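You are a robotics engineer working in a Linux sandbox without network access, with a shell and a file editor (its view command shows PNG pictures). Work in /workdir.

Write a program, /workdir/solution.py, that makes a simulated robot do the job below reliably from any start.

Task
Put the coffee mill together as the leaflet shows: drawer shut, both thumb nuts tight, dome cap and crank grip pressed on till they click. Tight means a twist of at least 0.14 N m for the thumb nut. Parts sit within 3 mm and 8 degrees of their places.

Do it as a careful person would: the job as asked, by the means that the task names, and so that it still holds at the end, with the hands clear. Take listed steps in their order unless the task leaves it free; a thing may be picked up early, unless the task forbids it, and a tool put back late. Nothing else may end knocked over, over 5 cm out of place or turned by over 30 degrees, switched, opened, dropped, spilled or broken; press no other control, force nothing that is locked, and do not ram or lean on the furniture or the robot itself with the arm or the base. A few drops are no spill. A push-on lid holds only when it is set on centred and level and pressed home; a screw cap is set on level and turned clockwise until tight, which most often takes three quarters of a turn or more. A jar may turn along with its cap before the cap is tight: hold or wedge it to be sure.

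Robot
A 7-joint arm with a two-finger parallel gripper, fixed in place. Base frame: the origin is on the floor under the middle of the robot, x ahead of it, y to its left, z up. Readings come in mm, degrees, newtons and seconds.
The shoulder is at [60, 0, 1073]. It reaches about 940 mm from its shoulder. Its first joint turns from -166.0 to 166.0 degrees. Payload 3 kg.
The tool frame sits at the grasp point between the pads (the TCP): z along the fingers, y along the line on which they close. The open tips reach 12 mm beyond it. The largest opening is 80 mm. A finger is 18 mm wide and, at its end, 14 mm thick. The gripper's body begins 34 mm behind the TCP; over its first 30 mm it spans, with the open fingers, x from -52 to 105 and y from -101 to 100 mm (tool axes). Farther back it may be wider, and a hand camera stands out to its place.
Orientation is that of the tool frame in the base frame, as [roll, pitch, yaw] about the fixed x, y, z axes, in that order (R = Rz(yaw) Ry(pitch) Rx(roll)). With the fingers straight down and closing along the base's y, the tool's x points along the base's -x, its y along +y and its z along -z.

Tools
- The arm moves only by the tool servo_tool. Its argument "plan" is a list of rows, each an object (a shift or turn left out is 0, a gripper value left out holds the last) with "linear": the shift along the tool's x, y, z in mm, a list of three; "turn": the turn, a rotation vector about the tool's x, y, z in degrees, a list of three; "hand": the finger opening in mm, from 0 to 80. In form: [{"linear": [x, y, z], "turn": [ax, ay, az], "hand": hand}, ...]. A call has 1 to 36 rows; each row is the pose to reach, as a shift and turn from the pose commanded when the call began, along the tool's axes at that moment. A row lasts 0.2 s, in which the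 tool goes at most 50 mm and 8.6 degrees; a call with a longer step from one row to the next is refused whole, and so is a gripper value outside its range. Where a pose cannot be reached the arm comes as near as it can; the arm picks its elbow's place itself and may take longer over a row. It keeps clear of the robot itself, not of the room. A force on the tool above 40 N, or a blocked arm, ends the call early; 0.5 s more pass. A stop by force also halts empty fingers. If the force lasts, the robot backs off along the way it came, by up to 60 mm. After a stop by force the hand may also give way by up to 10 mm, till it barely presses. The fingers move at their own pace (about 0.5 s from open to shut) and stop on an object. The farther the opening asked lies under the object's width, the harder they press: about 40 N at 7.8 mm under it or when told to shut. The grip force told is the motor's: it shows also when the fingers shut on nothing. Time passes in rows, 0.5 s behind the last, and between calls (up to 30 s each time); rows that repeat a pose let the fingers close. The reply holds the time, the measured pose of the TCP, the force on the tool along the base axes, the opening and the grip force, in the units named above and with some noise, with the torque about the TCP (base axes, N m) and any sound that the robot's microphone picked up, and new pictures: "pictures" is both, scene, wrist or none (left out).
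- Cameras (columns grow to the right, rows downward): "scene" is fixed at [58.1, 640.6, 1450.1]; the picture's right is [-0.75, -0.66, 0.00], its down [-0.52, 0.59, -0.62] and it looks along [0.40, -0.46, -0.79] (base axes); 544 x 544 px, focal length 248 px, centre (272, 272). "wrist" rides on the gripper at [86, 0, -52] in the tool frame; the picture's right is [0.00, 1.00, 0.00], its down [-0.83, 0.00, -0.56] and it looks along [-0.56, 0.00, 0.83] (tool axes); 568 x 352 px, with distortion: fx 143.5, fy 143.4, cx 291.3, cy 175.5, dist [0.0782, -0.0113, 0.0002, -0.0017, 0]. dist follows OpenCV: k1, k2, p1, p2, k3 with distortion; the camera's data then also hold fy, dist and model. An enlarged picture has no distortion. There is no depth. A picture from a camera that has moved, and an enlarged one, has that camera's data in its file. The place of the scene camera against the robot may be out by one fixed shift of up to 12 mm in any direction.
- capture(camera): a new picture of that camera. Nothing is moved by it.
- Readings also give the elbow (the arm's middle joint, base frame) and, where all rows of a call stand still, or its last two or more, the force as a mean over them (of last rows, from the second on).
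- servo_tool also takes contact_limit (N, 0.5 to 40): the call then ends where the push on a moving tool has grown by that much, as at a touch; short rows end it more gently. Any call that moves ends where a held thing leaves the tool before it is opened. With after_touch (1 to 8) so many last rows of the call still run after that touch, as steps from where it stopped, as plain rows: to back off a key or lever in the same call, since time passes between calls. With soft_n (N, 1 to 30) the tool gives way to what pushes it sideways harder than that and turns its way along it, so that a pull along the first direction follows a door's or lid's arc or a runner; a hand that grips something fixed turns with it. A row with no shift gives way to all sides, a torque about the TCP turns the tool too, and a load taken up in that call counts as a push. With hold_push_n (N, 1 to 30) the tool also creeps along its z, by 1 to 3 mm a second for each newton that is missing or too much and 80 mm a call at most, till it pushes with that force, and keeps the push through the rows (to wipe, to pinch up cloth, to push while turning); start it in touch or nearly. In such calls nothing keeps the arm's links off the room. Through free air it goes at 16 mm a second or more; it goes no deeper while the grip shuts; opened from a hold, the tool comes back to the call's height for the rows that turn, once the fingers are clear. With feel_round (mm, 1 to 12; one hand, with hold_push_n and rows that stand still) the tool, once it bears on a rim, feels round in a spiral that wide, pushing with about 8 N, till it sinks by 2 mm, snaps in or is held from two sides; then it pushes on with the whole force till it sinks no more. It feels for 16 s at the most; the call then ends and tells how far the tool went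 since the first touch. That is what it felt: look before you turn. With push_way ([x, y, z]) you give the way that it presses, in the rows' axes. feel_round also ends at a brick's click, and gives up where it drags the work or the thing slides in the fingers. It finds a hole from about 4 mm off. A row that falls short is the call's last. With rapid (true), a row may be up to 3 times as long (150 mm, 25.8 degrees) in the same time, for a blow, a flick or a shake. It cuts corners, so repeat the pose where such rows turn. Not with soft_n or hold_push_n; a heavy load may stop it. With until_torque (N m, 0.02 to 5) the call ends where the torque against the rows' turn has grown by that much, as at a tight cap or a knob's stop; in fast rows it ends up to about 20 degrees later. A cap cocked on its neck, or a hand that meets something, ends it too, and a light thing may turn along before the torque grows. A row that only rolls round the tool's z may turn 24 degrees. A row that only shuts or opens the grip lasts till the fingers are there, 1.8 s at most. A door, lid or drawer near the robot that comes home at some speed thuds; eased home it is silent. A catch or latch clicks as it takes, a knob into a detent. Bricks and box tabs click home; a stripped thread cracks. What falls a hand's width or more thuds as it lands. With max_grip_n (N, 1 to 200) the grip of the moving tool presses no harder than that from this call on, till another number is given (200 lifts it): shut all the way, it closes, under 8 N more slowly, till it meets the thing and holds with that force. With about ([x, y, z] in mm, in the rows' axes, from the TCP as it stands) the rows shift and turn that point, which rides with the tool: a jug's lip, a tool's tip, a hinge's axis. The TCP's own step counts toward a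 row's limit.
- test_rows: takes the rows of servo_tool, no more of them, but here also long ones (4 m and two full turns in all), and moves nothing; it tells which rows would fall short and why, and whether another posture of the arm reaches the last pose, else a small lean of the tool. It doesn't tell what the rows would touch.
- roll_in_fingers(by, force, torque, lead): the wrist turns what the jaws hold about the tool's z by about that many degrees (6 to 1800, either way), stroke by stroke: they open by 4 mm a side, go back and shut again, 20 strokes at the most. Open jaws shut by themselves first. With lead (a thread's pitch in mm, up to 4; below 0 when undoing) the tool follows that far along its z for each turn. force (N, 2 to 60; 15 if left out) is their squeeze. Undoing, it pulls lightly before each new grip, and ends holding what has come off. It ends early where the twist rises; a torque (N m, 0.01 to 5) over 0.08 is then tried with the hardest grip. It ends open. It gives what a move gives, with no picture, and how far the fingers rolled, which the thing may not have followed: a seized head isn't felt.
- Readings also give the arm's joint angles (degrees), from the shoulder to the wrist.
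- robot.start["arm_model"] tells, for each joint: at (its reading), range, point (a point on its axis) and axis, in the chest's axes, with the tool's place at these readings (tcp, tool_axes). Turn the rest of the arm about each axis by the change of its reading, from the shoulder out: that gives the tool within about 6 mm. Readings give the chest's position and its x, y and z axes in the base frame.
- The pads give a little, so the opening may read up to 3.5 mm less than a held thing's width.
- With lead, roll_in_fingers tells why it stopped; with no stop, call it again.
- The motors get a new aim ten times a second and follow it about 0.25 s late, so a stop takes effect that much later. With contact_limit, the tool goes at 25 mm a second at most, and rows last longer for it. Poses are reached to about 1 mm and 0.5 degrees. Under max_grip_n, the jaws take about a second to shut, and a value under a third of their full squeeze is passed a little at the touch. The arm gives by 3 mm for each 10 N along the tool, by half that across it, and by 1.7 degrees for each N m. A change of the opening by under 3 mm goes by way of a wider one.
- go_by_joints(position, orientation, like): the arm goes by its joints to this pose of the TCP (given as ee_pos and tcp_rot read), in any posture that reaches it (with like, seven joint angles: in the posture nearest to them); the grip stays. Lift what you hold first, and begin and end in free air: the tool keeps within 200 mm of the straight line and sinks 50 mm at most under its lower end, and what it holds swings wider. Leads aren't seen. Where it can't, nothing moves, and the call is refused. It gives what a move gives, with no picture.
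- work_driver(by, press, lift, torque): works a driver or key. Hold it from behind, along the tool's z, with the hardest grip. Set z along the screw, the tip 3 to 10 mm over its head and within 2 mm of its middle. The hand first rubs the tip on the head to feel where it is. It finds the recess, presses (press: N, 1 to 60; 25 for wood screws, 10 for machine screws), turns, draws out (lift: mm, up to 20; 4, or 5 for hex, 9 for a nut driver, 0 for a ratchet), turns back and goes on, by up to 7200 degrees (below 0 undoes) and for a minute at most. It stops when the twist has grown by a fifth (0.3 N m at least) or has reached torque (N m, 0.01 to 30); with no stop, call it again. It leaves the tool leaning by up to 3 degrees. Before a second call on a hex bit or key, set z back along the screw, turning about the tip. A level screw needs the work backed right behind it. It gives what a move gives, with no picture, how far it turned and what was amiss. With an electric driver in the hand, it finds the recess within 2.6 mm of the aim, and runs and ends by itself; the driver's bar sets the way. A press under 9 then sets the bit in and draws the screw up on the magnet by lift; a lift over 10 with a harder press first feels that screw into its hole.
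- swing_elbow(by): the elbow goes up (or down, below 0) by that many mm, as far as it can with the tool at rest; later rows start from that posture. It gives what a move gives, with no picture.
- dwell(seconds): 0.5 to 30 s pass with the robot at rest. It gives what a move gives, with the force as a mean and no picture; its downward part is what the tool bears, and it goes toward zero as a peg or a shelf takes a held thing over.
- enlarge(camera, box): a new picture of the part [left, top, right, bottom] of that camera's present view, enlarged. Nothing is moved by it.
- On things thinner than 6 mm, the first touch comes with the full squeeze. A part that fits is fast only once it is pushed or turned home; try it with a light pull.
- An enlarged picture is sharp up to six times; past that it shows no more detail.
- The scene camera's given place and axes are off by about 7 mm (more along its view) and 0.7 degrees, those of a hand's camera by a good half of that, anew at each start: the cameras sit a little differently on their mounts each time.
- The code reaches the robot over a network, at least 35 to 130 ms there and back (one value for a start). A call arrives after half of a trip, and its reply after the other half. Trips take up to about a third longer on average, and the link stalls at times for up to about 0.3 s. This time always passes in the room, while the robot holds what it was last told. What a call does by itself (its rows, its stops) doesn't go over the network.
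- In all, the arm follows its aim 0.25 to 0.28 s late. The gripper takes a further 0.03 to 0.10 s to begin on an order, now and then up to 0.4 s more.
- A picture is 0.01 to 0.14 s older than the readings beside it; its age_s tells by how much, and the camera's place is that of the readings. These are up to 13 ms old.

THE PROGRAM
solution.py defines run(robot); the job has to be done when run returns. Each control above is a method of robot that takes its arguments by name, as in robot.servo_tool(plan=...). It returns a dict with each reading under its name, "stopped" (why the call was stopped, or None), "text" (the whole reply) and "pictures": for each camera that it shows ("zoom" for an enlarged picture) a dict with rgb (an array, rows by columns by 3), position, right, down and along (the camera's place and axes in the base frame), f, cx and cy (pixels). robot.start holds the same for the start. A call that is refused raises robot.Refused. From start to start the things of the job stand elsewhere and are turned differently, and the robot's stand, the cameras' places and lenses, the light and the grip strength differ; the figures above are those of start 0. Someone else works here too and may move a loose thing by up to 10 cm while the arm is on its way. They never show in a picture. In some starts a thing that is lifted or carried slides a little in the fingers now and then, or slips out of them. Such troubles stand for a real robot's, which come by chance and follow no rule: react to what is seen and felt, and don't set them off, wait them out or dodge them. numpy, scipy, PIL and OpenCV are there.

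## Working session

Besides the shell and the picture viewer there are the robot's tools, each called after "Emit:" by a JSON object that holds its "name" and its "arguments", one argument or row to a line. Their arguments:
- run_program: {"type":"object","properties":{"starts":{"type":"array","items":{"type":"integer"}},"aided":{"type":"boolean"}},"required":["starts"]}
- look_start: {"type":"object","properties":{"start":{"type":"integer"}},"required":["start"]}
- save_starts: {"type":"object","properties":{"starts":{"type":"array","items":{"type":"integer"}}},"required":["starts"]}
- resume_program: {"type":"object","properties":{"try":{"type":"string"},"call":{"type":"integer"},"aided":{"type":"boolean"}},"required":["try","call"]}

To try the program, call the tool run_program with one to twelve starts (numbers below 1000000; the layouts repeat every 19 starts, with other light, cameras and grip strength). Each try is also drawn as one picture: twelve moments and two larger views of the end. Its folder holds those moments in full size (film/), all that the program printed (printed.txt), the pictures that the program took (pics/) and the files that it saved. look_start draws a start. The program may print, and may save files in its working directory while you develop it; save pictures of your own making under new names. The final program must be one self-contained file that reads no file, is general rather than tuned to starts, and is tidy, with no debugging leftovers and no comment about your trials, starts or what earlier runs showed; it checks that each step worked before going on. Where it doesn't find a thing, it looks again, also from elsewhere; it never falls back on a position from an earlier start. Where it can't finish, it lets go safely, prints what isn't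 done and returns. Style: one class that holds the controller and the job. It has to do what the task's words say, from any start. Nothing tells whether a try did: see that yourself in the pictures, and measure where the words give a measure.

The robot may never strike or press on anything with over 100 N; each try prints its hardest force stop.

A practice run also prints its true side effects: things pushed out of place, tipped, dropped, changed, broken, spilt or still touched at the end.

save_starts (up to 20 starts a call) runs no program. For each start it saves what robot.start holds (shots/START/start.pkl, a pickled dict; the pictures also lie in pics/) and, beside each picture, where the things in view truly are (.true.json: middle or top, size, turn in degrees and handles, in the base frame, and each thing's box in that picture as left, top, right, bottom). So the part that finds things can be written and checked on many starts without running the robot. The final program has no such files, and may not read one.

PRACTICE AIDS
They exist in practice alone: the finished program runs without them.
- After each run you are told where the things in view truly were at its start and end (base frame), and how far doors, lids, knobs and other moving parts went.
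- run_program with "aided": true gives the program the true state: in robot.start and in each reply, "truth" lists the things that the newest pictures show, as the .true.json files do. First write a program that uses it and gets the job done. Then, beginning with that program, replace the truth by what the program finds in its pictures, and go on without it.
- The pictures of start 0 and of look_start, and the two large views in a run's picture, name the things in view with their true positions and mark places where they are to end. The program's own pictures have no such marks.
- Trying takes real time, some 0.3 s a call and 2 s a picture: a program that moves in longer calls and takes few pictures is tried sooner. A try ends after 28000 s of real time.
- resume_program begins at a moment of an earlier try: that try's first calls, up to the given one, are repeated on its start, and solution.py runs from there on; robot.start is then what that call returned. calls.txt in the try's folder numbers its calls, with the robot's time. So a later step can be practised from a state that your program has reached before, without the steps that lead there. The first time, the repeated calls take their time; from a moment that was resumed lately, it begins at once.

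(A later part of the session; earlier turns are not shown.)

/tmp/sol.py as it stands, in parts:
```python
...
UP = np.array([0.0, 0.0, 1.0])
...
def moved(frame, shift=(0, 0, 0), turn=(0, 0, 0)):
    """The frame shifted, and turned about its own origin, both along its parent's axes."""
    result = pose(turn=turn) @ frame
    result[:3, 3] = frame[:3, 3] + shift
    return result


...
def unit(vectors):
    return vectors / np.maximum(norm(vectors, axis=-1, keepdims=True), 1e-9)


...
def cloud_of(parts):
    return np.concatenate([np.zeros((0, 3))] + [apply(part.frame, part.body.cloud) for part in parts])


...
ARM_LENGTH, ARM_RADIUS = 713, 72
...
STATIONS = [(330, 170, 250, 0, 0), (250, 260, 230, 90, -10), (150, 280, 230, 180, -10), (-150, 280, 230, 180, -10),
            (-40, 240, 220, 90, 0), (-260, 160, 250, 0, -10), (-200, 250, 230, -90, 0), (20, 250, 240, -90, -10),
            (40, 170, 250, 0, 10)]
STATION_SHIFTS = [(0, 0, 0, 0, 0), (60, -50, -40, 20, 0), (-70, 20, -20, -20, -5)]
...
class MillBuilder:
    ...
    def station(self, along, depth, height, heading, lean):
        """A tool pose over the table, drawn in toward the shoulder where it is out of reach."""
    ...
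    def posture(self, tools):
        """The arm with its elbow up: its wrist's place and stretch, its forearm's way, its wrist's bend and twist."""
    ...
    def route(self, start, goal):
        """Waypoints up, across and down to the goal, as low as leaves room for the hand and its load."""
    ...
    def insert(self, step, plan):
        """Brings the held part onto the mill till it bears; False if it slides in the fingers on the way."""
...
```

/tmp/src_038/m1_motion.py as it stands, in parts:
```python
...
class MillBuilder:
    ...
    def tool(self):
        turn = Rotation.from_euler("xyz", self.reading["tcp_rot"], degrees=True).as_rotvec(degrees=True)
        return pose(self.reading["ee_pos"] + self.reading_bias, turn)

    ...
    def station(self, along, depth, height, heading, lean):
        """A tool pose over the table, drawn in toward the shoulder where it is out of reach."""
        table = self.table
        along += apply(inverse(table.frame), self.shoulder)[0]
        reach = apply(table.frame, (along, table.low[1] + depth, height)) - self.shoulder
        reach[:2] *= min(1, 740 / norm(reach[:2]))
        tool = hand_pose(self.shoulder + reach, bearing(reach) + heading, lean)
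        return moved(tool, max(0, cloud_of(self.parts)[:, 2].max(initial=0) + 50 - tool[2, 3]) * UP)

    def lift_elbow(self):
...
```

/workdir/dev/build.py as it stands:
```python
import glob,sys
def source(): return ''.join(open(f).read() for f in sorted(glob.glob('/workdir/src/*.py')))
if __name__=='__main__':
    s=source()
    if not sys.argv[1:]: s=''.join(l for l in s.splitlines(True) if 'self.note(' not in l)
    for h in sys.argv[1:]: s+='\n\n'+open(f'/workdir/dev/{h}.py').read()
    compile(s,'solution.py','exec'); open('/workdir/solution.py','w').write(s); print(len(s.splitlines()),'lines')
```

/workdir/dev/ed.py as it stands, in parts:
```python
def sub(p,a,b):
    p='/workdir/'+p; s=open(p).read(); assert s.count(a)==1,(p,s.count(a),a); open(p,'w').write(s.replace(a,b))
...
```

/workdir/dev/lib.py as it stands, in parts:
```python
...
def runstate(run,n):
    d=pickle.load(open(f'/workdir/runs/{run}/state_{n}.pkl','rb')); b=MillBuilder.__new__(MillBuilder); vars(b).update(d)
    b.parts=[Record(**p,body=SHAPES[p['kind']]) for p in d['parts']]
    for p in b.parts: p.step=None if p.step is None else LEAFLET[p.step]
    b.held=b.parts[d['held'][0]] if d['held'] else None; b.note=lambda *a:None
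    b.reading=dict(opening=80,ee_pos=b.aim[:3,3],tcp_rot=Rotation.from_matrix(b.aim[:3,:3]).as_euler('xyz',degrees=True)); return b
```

```bash
cd /workdir && cat src/m4_job.py
```

```text
    # ------------------------------------------------------------ handling

    def grip(self, plan):
        """Goes over a loose part, sees that it is still there, and shuts the fingers on it."""
        part, width = plan.part, HOLDS[plan.part.kind][0]
        hold = inverse(part.frame) @ plan.pick
        above = pose(max(40, cloud_of([part])[:, 2].max() - plan.pick[2, 3] + 30) * UP)
        self.unwind()
        self.set_fingers(plan.opening)
        self.travel(above @ plan.pick @ plan.offset)
        self.sight(part)
        self.move(above @ part.frame @ hold @ plan.offset)
        self.creep(part.frame @ hold @ plan.offset)
        floor = self.tool[2, 3] + 1.2 if self.reading["stopped"] else 0
        if plan.offset[1, 3]:
            self.ease_fingers(width + 2)
            part.frame = part.frame @ hold @ plan.offset @ inverse(hold)
        self.sight(part, 3)
        goal = part.frame @ hold
        goal[2, 3] = max(goal[2, 3], floor, self.tool[2, 3] - 1)
        self.move(goal)
        for _ in range(2):
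            if (goal - self.tool)[2, 3] > 0.5 or self.reading["ft_force"][2] > 1.8:
                self.rise(1)
        self.set_fingers(0)
        if not width - 4 < self.reading["opening"] < width + 2:
            self.set_fingers(max(width, self.reading["opening"]) + 7)
            raise RuntimeError(f"the fingers missed the {name_of(part.kind)}")
        miss = (inverse(self.tool) @ part.frame @ hold)[:3, 3]
        self.held, self.in_hand, self.sounds = part, pose(miss * (1, 0, 1)) @ inverse(hold), ""

    def pick_up(self, plan):
        self.grip(plan)
        self.move(moved(self.aim, 25 * UP), 5)
        self.check_hold()

    def let_go(self):
        part, self.held = self.held, None
        part.frame, part.hold = self.tool @ self.in_hand, inverse(self.in_hand)
        self.set_fingers(HOLDS[part.kind][0] + 8)
        return part

    def set_down(self, depth):
        """Lowers the held part till it bears, lets go and rises."""
        self.feel(moved(self.aim, -depth * UP), 8 if self.held.kind == "case" else 4, 1.5)
        self.let_go()
        self.rise(50)

    def set_aside(self, part, sites=None):
        """Puts a part down in the open, where it is out of the case's way and can be gripped afresh."""
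        sites = sites or [self.part("case").frame]
        if not self.held:
            self.pick_up(self.plan_aside(part, sites))
        plan = self.plan_aside(part, sites)
        self.travel(moved(plan.place, 20 * UP))
        self.set_down(26)
        part.frame, part.slack = plan.rest, STANDING
        if part.body.round and tilt(plan.seat) > 5:
            self.examine(part)
        else:
            self.sight(part)

    def site_case(self):
        """Turns and shifts the case to where the drawer can go in and the hand has room."""
        plan = self.plan_site()
        if plan:
            for part in plan.in_the_way:
                self.set_aside(part, plan.way[::8])
            self.grip(plan)
            way = [frame @ inverse(self.in_hand) for frame in plan.way]
            self.move(way[0], 3)
            require(self.follow(way), "the case met something")
            self.set_down((way[-1] - plan.place)[2, 3] + 3)
            plan.part.frame = plan.seat
            self.sight(plan.part)

    def pin_offset(self, step):
        """How far the tip of the crank's pin stands off the line over the grip's seat."""
        crank, spot = self.part("crank", fitted=True), apply(self.part("case").frame, step.seat[:3, 3] + step.entry)
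        seen = make_part("crank", crank.frame, (1, 1, 0.05, 0.1, 0.1, 3))
        track(seen, [self.look_at(spot + 25 * CORNERS)], self.others(crank), 3)
        return (apply(seen.frame, (CRANK_THROW, 0, seen.body.high[2])) - spot) * (1, 1, 0)

    def advance(self, goal, way, force):
        """Feels its way to a pose, going on after a graze; tells how far short of it the tool stays."""
        short = np.inf
        while True:
            free = self.feel(goal, force, 0.3 * force)
            before, short = short, (goal - self.tool)[:3, 3] @ way
            if free or short < 3 or before - short < 3:
                return short

    def insert(self, step, plan):
        """Brings the held part onto the mill till it bears; False if it slides in the fingers on the way."""
        case, force = self.part("case"), dict(drawer=3, grip=2).get(step.kind, 5)
        seat, out = inverse(case.frame) @ plan.seat, case.frame[:3, :3] @ unit(step.entry)
        entry = norm(step.entry) - DRAWER_LEFT_OUT * (step.kind == "drawer")

        def tool_at(distance, offset=0):
            return pose(out * distance + offset) @ case.frame @ seat @ inverse(self.in_hand)

        for peck in apply(pose(turn=turn_onto(UP, out)), PECKS):
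            self.travel(tool_at(entry + 10, 30 * UP))
            self.sight_mill()
            if not self.check_hold():
                return False
            self.creep(tool_at(entry + 6), 8)
            if not self.check_hold():
                return False
            if step.kind != "drawer":
                self.sight_mill()
            offset = peck + (self.pin_offset(step) if step.kind == "grip" else 0)
            self.move(tool_at(entry + 3, offset))
            short = self.advance(tool_at(-2, offset), -out, force) - 2
            self.note("short", step.kind, short, offset)
            if abs(short - step.proud) < min(4, 0.35 * (entry - step.proud)):
                return True
            self.move(tool_at(entry + 6, offset), 4)
        self.set_aside(plan.part)
        self.forget(plan.part)
        raise RuntimeError(f"the {name_of(step.kind)} does not go on")

    def put_on(self, step):
        """Fetches a part for the step and leaves it on the mill; it is gripped anew where a grasp does not serve."""
        for turn in range(10):
            if step.kind == "drawer" and not self.held:
                self.site_case()
            for part in self.others():
                if part.kind == step.kind and part.body.round and part.doubtful and not self.held:
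                    self.examine(part)
            plan = self.best_plan(step)
            if not plan or turn == 0 and self.strain(plan.place) > AWKWARD:
                self.set_aside(plan.part if plan else self.held or self.part(step.kind))
            elif not self.held:
                self.pick_up(plan)
            elif self.insert(step, plan):
                part = self.let_go()
                part.step = step
                self.rise(50)
                return part
        raise RuntimeError(f"no grasp on the {name_of(step.kind)} serves")

    # ------------------------------------------------------------ fastening

    def shut(self, drawer):
        """Pushes the drawer's front home with a finger on each side of the knob."""
        case = self.part("case")
        home, inward = drawer.step.seat @ pose((0, -18.5, 1)) @ drawer.hold, case.frame[:3, 1]
        start = pose((0, -DRAWER_LEFT_OUT - 12, 0)) @ home
        self.set_fingers(28)
        self.travel(moved(case.frame @ start, 40 * UP))
        self.creep(case.frame @ start)
        self.advance(moved(case.frame @ home, 3 * inward), inward, 3)
        self.note("shut", (case.frame @ home - self.tool)[:3, 3] @ inward)
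        self.move(moved(self.aim, -8 * inward), 4)
        self.rise(70)

    def tighten(self, nut):
        """Runs a nut down in quick light strokes, then turns it slowly till it has twice borne the torque.

        Where the fingers slip first, less is asked, but still more than makes the nut tight."""
        case, step, torque, borne = self.part("case"), nut.step, NUT_TORQUE, 0
        width, height = HOLDS["nut"][0], HOLDS["nut"][1][0] + tip_depth(0)

        def next_stroke():
            headings = self.nut_stroke(step, case.frame, self.obstacles(self.others(nut)))
            require(len(headings) > 2, "there is no room to turn the thumb nut")
            return hand_pose(nut.frame[:3, 3] + height * UP, headings[0]), headings[0] - headings[-1]

        nut.frame, nut.slack = case.frame @ step.seat, STANDING
        nut.turned = min(nut.turned, 360 * step.proud / THREAD_PITCH)
        self.set_fingers(width + 9)
        self.travel(moved(next_stroke()[0], 36 * UP))
        while borne < 2:
            to_go = step.proud - nut.turned / 360 * THREAD_PITCH
            require(to_go > -4, "the thumb nut does not get tight")
            nut.frame[2, 3] = (case.frame @ step.seat)[2, 3] + max(0, to_go)
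            self.track_mill()
            self.sight(nut)
            start, span = next_stroke()
            self.creep(start)
            if to_go > 0.6:
                self.set_fingers(width - 3.5)
                self.twist(-span, 23)
            else:
                self.set_fingers(0)
                strain = np.mean([self.act("dwell", self.aim, seconds=0.5)["moment"][2] for _ in range(6)])
                self.twist(-span, 2.7, until_torque=float(max(0.1, torque - strain)))
            turned = wrap(heading_of(start) - heading_of(self.tool))
            nut.turned += turned
            if "torque" in str(self.reading["stopped"]):
                borne = 2 if borne and turned < 36 else 1
            elif borne or to_go < -0.2:
                torque = max(torque - 0.02, LEAST_NUT_TORQUE)
            self.note("stroke", to_go, turned, borne, self.reading["moment"][2], self.reading["finger_force"])
            self.set_fingers(width + 9)
            require(self.twist(turned, 23), "the hand met something on its way")
        self.rise(40)

    def point(self, crank):
        """Swings the crank to the side that the leaflet shows, by nearly shutting the fingers astride its arm."""
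        seat, obstacles = self.part("case").frame @ crank.step.seat @ CRANK_SAG, self.obstacles(self.others(crank))
        tools = [hand_pose(apply(seat, (36, 0, 11)), bearing(seat[:3, 0]) + turn) for turn in (0, 180)]
        costs = [self.strain(tool) + self.tightness(tool, 60, obstacles) for tool in tools]
        require(min(costs) < np.inf, "there is no room to swing the crank")
        self.set_fingers(60)
        self.travel(moved(tools[np.argmin(costs)], 50 * UP))
        self.creep(tools[np.argmin(costs)], 2)
        self.ease_fingers(14)
        self.set_fingers(30)
        self.rise(50)

    def press(self, part):
        """Presses on a part's top with the shut finger tips, by and by harder, till it clicks or is plainly home."""
        spot = apply(self.part("case").frame @ part.step.seat, (part.body.high[2] + tip_depth(0) + 4) * UP)
        tool = next(iter(self.poses_over(spot, heading_of(self.aim), 0, self.others(part))), None)
        require(tool is not None, "there is no room for the hand over the mill")
        self.set_fingers(0)
        self.travel(moved(tool, 15 * UP))
        self.feel(tool, 2, 1)
        rest = self.act("dwell", self.aim, seconds=1)["mean force"][2]
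        for _ in range(35):
            self.follow([moved(self.aim, -0.4 * UP)] * 2)
            self.note("push", (self.tool - tool)[2, 3] + 4, self.reading["mean force"][2] - rest, self.sounds)
            if "snap" in self.sounds or self.reading["mean force"][2] - rest > PRESS_FORCE:
                break
        self.sounds = ""
        self.move(moved(self.aim, 10 * UP), 1.5)
        self.rise(30)

    def inspect(self, part):
        """Looks at a fitted part, from other sides if need be: it is home, turned, proud of its seat or unseen."""
        case, step, verdict = self.part("case"), part.step, "unseen"
        spot, heading = apply(case.frame, step.seat[:3, 3] + 0.6 * step.entry), heading_of(self.aim)
        spot[2] = cloud_of([case] + [other for other in self.parts if other.step])[:, 2].max() + 35
        slack = (step.sway / 2, step.sway / 2, 1.5, 1, 1, 4) if step.entry[2] else STANDING
        out, span = case.frame[:3, :3] @ unit(step.entry), range(1 - step.sway, step.sway)
        shifts = apply(pose(turn=turn_onto(UP, out)), lattice(span, span, np.arange(-2, 25, 0.6)))
        self.set_fingers(80)
        for tool in self.poses_over(spot, heading if step.entry[2] else bearing(case.frame[:3, 1]), 80, self.parts)[:4]:
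            self.travel(tool)
            self.sight_mill()
            seat = min(self.seats(step, case.frame), key=lambda seat: norm(turn_between(seat, part.frame)))
            seat = seat @ CRANK_SAG if part.kind == "crank" else seat
            guesses = [make_part(part.kind, moved(seat, turn=yaw * UP), slack)
                       for yaw in (range(-21, 22, 3) if part.kind == "crank" else [0])]
            views, others = [self.look_at(cloud_of(guesses))], self.others(part)
            seen = max(guesses, key=lambda guess: slide(guess, views, others, shifts))
            track(seen, views, others, 1)
            shift, turn = (seen.frame - seat)[:3, 3], turn_between(seat, seen.frame)
            self.note("inspect", step.kind, seen.score, case.frame[:3, :3].T @ shift, turn)
            if seen.score > SURE:
                placed = shift @ out < 2.5 and norm(np.cross(shift, out)) < step.sway + 1.5 and norm(turn[:2]) < 5
                part.frame = moved(seat, turn=turn * UP) if placed else seen.frame
                verdict = "home" if placed and abs(turn[2]) < 4 else "turned" if placed else "proud"
                if placed:
                    break
        return verdict

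    # ------------------------------------------------------------ the job

    def do_step(self, step):
        """Does what is left to do of one step of the leaflet, and checks it."""
        part = next((part for part in self.parts if part.step is step), None)
        if not part:
            if not self.part(step.kind):
                self.survey([step.kind])
            part = self.put_on(step)
        fasten = dict(drawer=self.shut, nut=self.tighten, cap=self.press, grip=self.press).get(part.kind)
        if fasten and (not part.home or part.kind == "cap"):
            fasten(part)
        verdict = self.inspect(part)
        if verdict == "turned" and part.kind == "crank":
            self.point(part)
            verdict = self.inspect(part)
        if verdict == "proud" and not fasten:
            part.step = None
        part.home = verdict == "home" and not (part.kind == "cap" and "pop" in self.sounds)
        require(part.home, f"the {name_of(part.kind)} does not sit as it should")

    def recover(self):
        """Backs off from whatever went wrong, and looks the table over anew."""
        if self.held and self.held.kind == "case":
            self.set_down(50)
        if not self.held:
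            self.set_fingers(self.reading["opening"] + 8)
        with suppress(RuntimeError):
            self.feel(moved(self.aim, 30 * UP), 15, 4)
        self.unwind()
        self.survey(["case"])

    def take_bearings(self):
        """Finds the table and the parts on it."""
        for camera in ("scene", "wrist", "wrist"):
            try:
                self.locate_table(camera)
                self.first_survey()
                if self.missing():
                    self.survey(["case"])
                return
            except (RuntimeError, self.robot.Refused) as trouble:
                print(f"Looking round: {trouble}.")
        raise RuntimeError("the work is not to be found")

    def persist(self, step):
        """Does a step, starting over from a fresh look after each trouble."""
        for attempt in range(ATTEMPTS):
            try:
                if attempt:
                    self.recover()
                return self.do_step(step)
            except (RuntimeError, self.robot.Refused) as trouble:
                print(f"Fitting the {name_of(step.kind)}: {trouble}.")
        raise RuntimeError(f"{ATTEMPTS} attempts failed")

    def withdraw(self):
        """Leaves the hand empty and clear of the work."""
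        with suppress(RuntimeError, self.robot.Refused):
            if self.held and self.held.kind != "case":
                self.set_aside(self.held)
        with suppress(RuntimeError, self.robot.Refused):
            if self.held:
                self.set_down(self.tool[2, 3] - self.table.frame[2, 3])
            self.set_fingers(self.reading["opening"] + 8)
            self.feel(moved(self.aim, 60 * UP), 15, 4)

    def build(self):
        """Follows the leaflet. The cap is pressed again at the end, since pressing the grip can lever it loose."""
        to_do = LEAFLET + [step for kind in ("crank", "cap", "drawer") for step in LEAFLET if step.kind == kind]
        try:
            self.take_bearings()
            while to_do:
                self.persist(to_do[0])
                to_do.pop(0)
            print("The coffee mill is put together.")
        except (RuntimeError, LookupError, self.robot.Refused) as trouble:
            left = [step for step in LEAFLET if not any(part.step is step and part.home for part in self.parts)]
            print(f"Stopped: {trouble}. Not done: {', '.join(name_of(step.kind) for step in left) or 'the checks'}.")
        finally:
            self.withdraw()


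def run(robot):
    MillBuilder(robot).build()
```

```bash
cd /workdir && cat dev/top.py; cat dev/ed.py; grep -n "ARM_LENGTH" src/*.py | head -3; sed -n 1,130p src/m2_seeing.py
```

```text
import sys; sys.path.insert(0,'/workdir/dev')
from lib import *
def top(b,extra=()):
    im=np.full((330,720,3),255,np.uint8); T=inverse(b.table.frame)
    def px(p): q=apply(T,p); return np.c_[(q[:,0]+650)/2,320-(q[:,1]-b.table.low[1]+60)/2].astype(int)
    c=px(apply(b.table.frame,[[*b.table.low,0],[*b.table.high,0]])); cv2.rectangle(im,tuple(map(int,c[0])),tuple(map(int,c[1])),(200,230,200),-1)
    for u in px(b.clutter): cv2.circle(im,tuple(map(int,u)),2,(120,120,120),-1)
    for p in list(b.parts)+list(extra):
        for u in px(cloud_of([p])): cv2.circle(im,tuple(map(int,u)),1,(0,0,255) if any(p is e for e in extra) else (255,0,0) if tilt(p.frame)>45 else (150,90,0),-1)
    return im
if __name__=='__main__': sheet([top(runstate(*a.split(':'))) for a in sys.argv[1:]],2)
def sub(p,a,b):
    p='/workdir/'+p; s=open(p).read(); assert s.count(a)==1,(p,s.count(a),a); open(p,'w').write(s.replace(a,b))
def between(p,a,b,new):
    p='/workdir/'+p; s=open(p).read(); i=s.index(a); j=s.index(b,i+1) if b else len(s); open(p,'w').write(s[:i]+new+s[j:])
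src/g_hand.py:24:ARM_LENGTH, ARM_RADIUS = 713, 72
src/m3_planning.py:34:        return np.where((twist < 153) & (arm.stretch > 250) & (arm.stretch < ARM_LENGTH), cost, np.inf)
src/m3_planning.py:76:            return (arm.stretch < ARM_LENGTH and arm.bend > bend
    # ------------------------------------------------------------ seeing

    def zoom(self, centre, height):
        """An enlarged view of the part of the hand camera's picture round a pixel."""
        half = self.lens.size * np.clip(height / self.lens.size[1], 1 / 6, 1) / 2
        centre = np.clip(centre, half, self.lens.size - half)
        window = np.rint(np.r_[centre - half, centre + half]).astype(int).tolist()
        view = make_view(self.robot.enlarge(camera="wrist", box=window)["pictures"]["zoom"])
        view.frame = view.told @ self.mount_error
        drift = (view.told @ inverse(self.mount) - self.tool)[:3, 3]
        self.reading_bias, self.aim = self.reading_bias + drift, moved(self.aim, drift)
        half_open = pose((0, self.reading["opening"] / 2, 0))
        view.cover = [make_part("finger", self.tool @ pose(turn=(0, 0, side)) @ half_open) for side in (0, 180)]
        view.cover += self.load()
        return view

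    def lens_pixels(self, points):
        self.lens.frame = self.tool @ self.mount @ self.mount_error
        return project(self.lens, points)

    def look_at(self, points):
        """A view that takes in the points as closely as it can."""
        pixels = np.clip(self.lens_pixels(points), 0, self.lens.size)
        share = (np.ptp(pixels, axis=0) + 22) / self.lens.size
        return self.zoom((pixels.min(0) + pixels.max(0)) / 2, share.max() * self.lens.size[1])

    def look_round(self):
        """Views of all of the table that lies near the camera."""
        points = apply(self.table.frame, lattice(*map(steps, self.table.low, self.table.high, (30, 30)), [0]))
        pixels = self.lens_pixels(points[norm(points - (self.tool @ self.mount)[:3, 3], axis=1) < 520])
        tile = self.lens.size / 3
        return [self.zoom(centre, tile[1] + 3) for centre in lattice((0.5, 1.5, 2.5), (0.5, 1.5)) * tile
                if (np.abs(pixels - centre) < tile / 2).all(1).sum() > 6]

    def locate_table(self, camera):
        """Finds the table with the scene camera, or with the hand camera as the wrist turns."""
        views, place = [make_view(self.robot.capture(camera=camera)["pictures"][camera])], self.tool[:3, 3]
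        for heading in (-90, 0, 90) if camera == "wrist" else ():
            self.move(hand_pose(place, bearing(place - self.shoulder) + heading, 10))
            views.append(self.zoom(self.lens.size / 2, self.lens.size[1]))
        table = find_table(views, table_tone(views, 0.008), USUAL_TABLE_HEIGHT)
        require(table, "the table is not to be seen")
        self.table = table

    def first_survey(self):
        """Looks the table over, and learns from the finger pads and the large parts how the camera sits."""
        views, equations, offsets = [], [np.c_[np.zeros((3, 3)), 0.5 * np.eye(3)]], [np.zeros(3)]
        for index, station in enumerate(STATIONS):
            self.move(self.station(*station))
            views += self.look_round()
            if index == 1:
                self.set_fingers(0)
                pad_view = self.zoom(self.lens_pixels(self.tool[:3, 3]), 90)
                self.set_fingers(80)
            equations.append(np.c_[self.tool[:3, :3], np.eye(3)])
            offsets.append((self.tool @ self.mount)[:3, 3] - self.reading["ee_pos"])
        self.mount[:3, 3] = np.linalg.lstsq(np.vstack(equations), np.concatenate(offsets), rcond=None)[0][:3]
        self.calibrate(views, pad_view)
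        self.take_stock(views)

    def calibrate(self, views, pad_view):
        tool, pad_view.cover = pad_view.told @ inverse(self.mount), []
        first_guess = inverse(self.mount) @ inverse(find_pads(pad_view, tool)) @ pad_view.told
        for view in views + [pad_view]:
            view.frame = view.told @ first_guess
        self.tone = table_tone(views)
        self.table = find_table(views, self.tone, USUAL_TABLE_HEIGHT) or self.table
        space = self.space(views)
        large = [make_part(kind, frame, (8, 8, 5, 0.02, 0.02, 8)) for kind in ("case", "hopper", "block")
                 for frame in colour_guesses(kind, space, [np.eye(4)], [0])[:1]]
        anchor = (make_part("pads", tool, (0.3, 0.3, 0.3, 0.01, 0.01, 0.01)), [pad_view])
        slack = (3, 3, 3, 0.6, 0.6, 0.6)
        fit([anchor] + [(part, views) for part in large], (6, 5, 4, 3, 2, 1.4, 1, 0.6), large, slack)
        large = [best_turned(part, views, [other for other in large if other is not part], self.tone) for part in large]
        large = [part for part in large if part.score > LIKELY]
        require(large, "the mill's parts are not to be seen")
        fit([anchor] + [(part, views) for part in large], (0.6, 0.4, 0.3), large, slack)
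        self.mount_error = inverse(pad_view.told) @ pad_view.frame
        self.table = find_table(views, self.tone, np.median([part.frame[2, 3] for part in large])) or self.table

    def space(self, views, level=0):
        """The colours in the space over the table, but for the leaflets and the wall."""
        table = self.table
        space = colour_space(views, self.tone, table.frame, (*table.low, level), (*table.high, level + 135))
        heights = clutter_heights(views, self.tone, table, [])[1]
        leaflets = ndimage.binary_opening(heights[:, -1] > 280, np.ones(40))[:, None] & (heights > 0)
        leaflets[:, :-130 // CELL] = False
        for shares in space.shares.values():
            shares[leaflets] = shares[:, -2:] = 0
        return space

    def part(self, kind, fitted=False):
        return next((part for part in self.parts if part.kind == kind and bool(part.step) == fitted), None)

    def others(self, *parts):
        return [other for other in self.parts if not any(other is part for part in (self.held, *parts))]

    def forget(self, part):
        self.parts = [other for other in self.parts if other is not part]

    def missing(self):
        kinds = list(KIT)
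        for part in self.parts:
            kinds.remove(part.kind)
        return kinds

    def take_stock(self, views):
        """Checks the known parts against views of the whole table, and searches these for the rest."""
        self.tone = table_tone(views)
        space, case = self.space(views), self.part("case")
        if case and not self.track_mill(views):
            self.find_mill(views)
        for part in self.others(case):
            if not part.step and not (track(part, views, self.parts)
                                      and rate(part, views, self.others(part), self.tone) > SURE):
                self.forget(part)
        for kind in self.missing():
            part = search(kind, space, views, self.parts, self.tone)
            if part and part.score > LIKELY:
                self.parts.append(part)
        for part in self.others(case):
            stray = part.step and not part.home and search(part.kind, space, views, self.parts, self.tone)
            if stray and stray.score > SURE:
                self.forget(part)
                self.parts.append(stray)
        cells, heights = clutter_heights(views, self.tone, self.table, self.parts)
        lows = ndimage.minimum_filter(heights, 3)
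        self.clutter = thin(np.concatenate([(cells + np.maximum(heights - drop, lows)[..., None] * UP)[heights > 0]
                                            for drop in range(0, 300, 10)]), 10)
```

```bash
cd /workdir && export OMP_NUM_THREADS=1 OPENBLAS_NUM_THREADS=1 && python3 - <<'E'
import sys; sys.path.insert(0,'dev')
from ed import *
sub('src/m1_motion.py','''        return moved(tool, max(0, cloud_of(self.parts)[:, 2].max(initial=0) + 50 - tool[2, 3]) * UP)
''','''        tool = moved(tool, max(0, cloud_of(self.parts)[:, 2].max(initial=0) + 50 - tool[2, 3]) * UP)
        return moved(tool, min(0, ARM_LENGTH - 12 - self.posture(tool).stretch) * unit(reach * (1, 1, 0)))
''')
E
python3 dev/build.py && python3 dev/tidy.py; grep -n "def runstate" -A22 dev/lib.py; ls runs | grep -E "^03[0-9]|^040" | tr '\n' ' '
```

```text
1915 lines
unused def __init__
unused globals {'_'}
undefined set()
unused attrs set()
classes ['MillBuilder']
75:def runstate(run,n):
76-    d=pickle.load(open(f'/workdir/runs/{run}/state_{n}.pkl','rb')); b=MillBuilder.__new__(MillBuilder); vars(b).update(d)
77-    b.parts=[Record(**p,body=SHAPES[p['kind']]) for p in d['parts']]
78-    for p in b.parts: p.step=None if p.step is None else LEAFLET[p.step]
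79-    b.held=b.parts[d['held'][0]] if d['held'] else None; b.note=lambda *a:None
80-    b.reading=dict(opening=80,ee_pos=b.aim[:3,3],tcp_rot=Rotation.from_matrix(b.aim[:3,:3]).as_euler('xyz',degrees=True)); return b
030_start27 030_start30 031_start39 031_start42 031_start43 031_start45 031_start47 031_start51 033_start39 033_start43 033_start45 033_start47 034_start1 034_start12 034_start14 034_start15 034_start2 034_start4 034_start5 034_start9 035_start101 035_start102 035_start103 035_start105 035_start106 035_start108 035_start111 035_start113 035_start114 035_start117 035_start120 035_start121 036_start210 036_start211 036_start212 036_start213 036_start214 036_start217 036_start218 036_start219 036_start221 036_start223 036_start224 036_start226 037_start213 037_start217 037_start218 037_start219 037_start304 037_start310 037_start314 037_start315 037_start317 037_start318 037_start320 037_start322 038_start400 038_start403 038_start406 038_start408 038_start411 038_start414 039_start401 039_start404 039_start405 039_start409 039_start411 039_start414 040_start399 040_start402 040_start407 040_start411 040_start412 040_start414 
```

```bash
cd /workdir && export OMP_NUM_THREADS=1 OPENBLAS_NUM_THREADS=1 && cat > dev/stn.py <<'E'
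import sys,glob,re,time; sys.path.insert(0,'/workdir/dev')
from lib import *
seen={}
for d in sorted(glob.glob('/workdir/runs/0[34]*_start*'),reverse=True):
    s=int(d.split('start')[1]); ns=sorted(int(re.findall(r'state_(\d+)',f)[0]) for f in glob.glob(d+'/state_*.pkl'))
    if len(ns)>8 and s%19 not in seen: seen[s%19]=(d.split('/')[-1],ns)
for k in sorted(seen):
    r,ns=seen[k]; out=[]
    for n in (ns[1],ns[-1]):
        b=runstate(r,n); b.held=None; b.shunned=[]; at=b.station(*STATIONS[-1]); bad=[]
        for j,sh in enumerate(STATION_SHIFTS):
            for i,st in enumerate(np.add(STATIONS,sh)):
                g=b.station(*st)
                try: b.route(at,g); at=g
                except RuntimeError: bad.append((j,i,round(float(b.posture(g).stretch))))
        out.append(bad)
    print(k,r,out,flush=True)
E
timeout 560 python3 dev/stn.py
```

```text
0 040_start399 [[], []]
1 038_start400 [[], []]
2 034_start2 [[], []]
3 040_start402 [[], []]
4 038_start403 [[], []]
5 034_start5 [[], []]
6 037_start310 [[], []]
7 038_start406 [[], []]
8 040_start407 [[], []]
9 038_start408 [[], []]
10 037_start314 [[], []]
11 037_start315 [[], []]
12 040_start411 [[], []]
13 040_start412 [[], []]
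14 037_start318 [[], []]
15 040_start414 [[], []]
16 037_start320 [[], []]
18 037_start322 [[], []]
```

```bash
cd /workdir && cp solution.py dev/solution_041.py && md5sum solution.py
```

```text
baa40a52bb572b3b600cb1db2e5c8abe  solution.py
```

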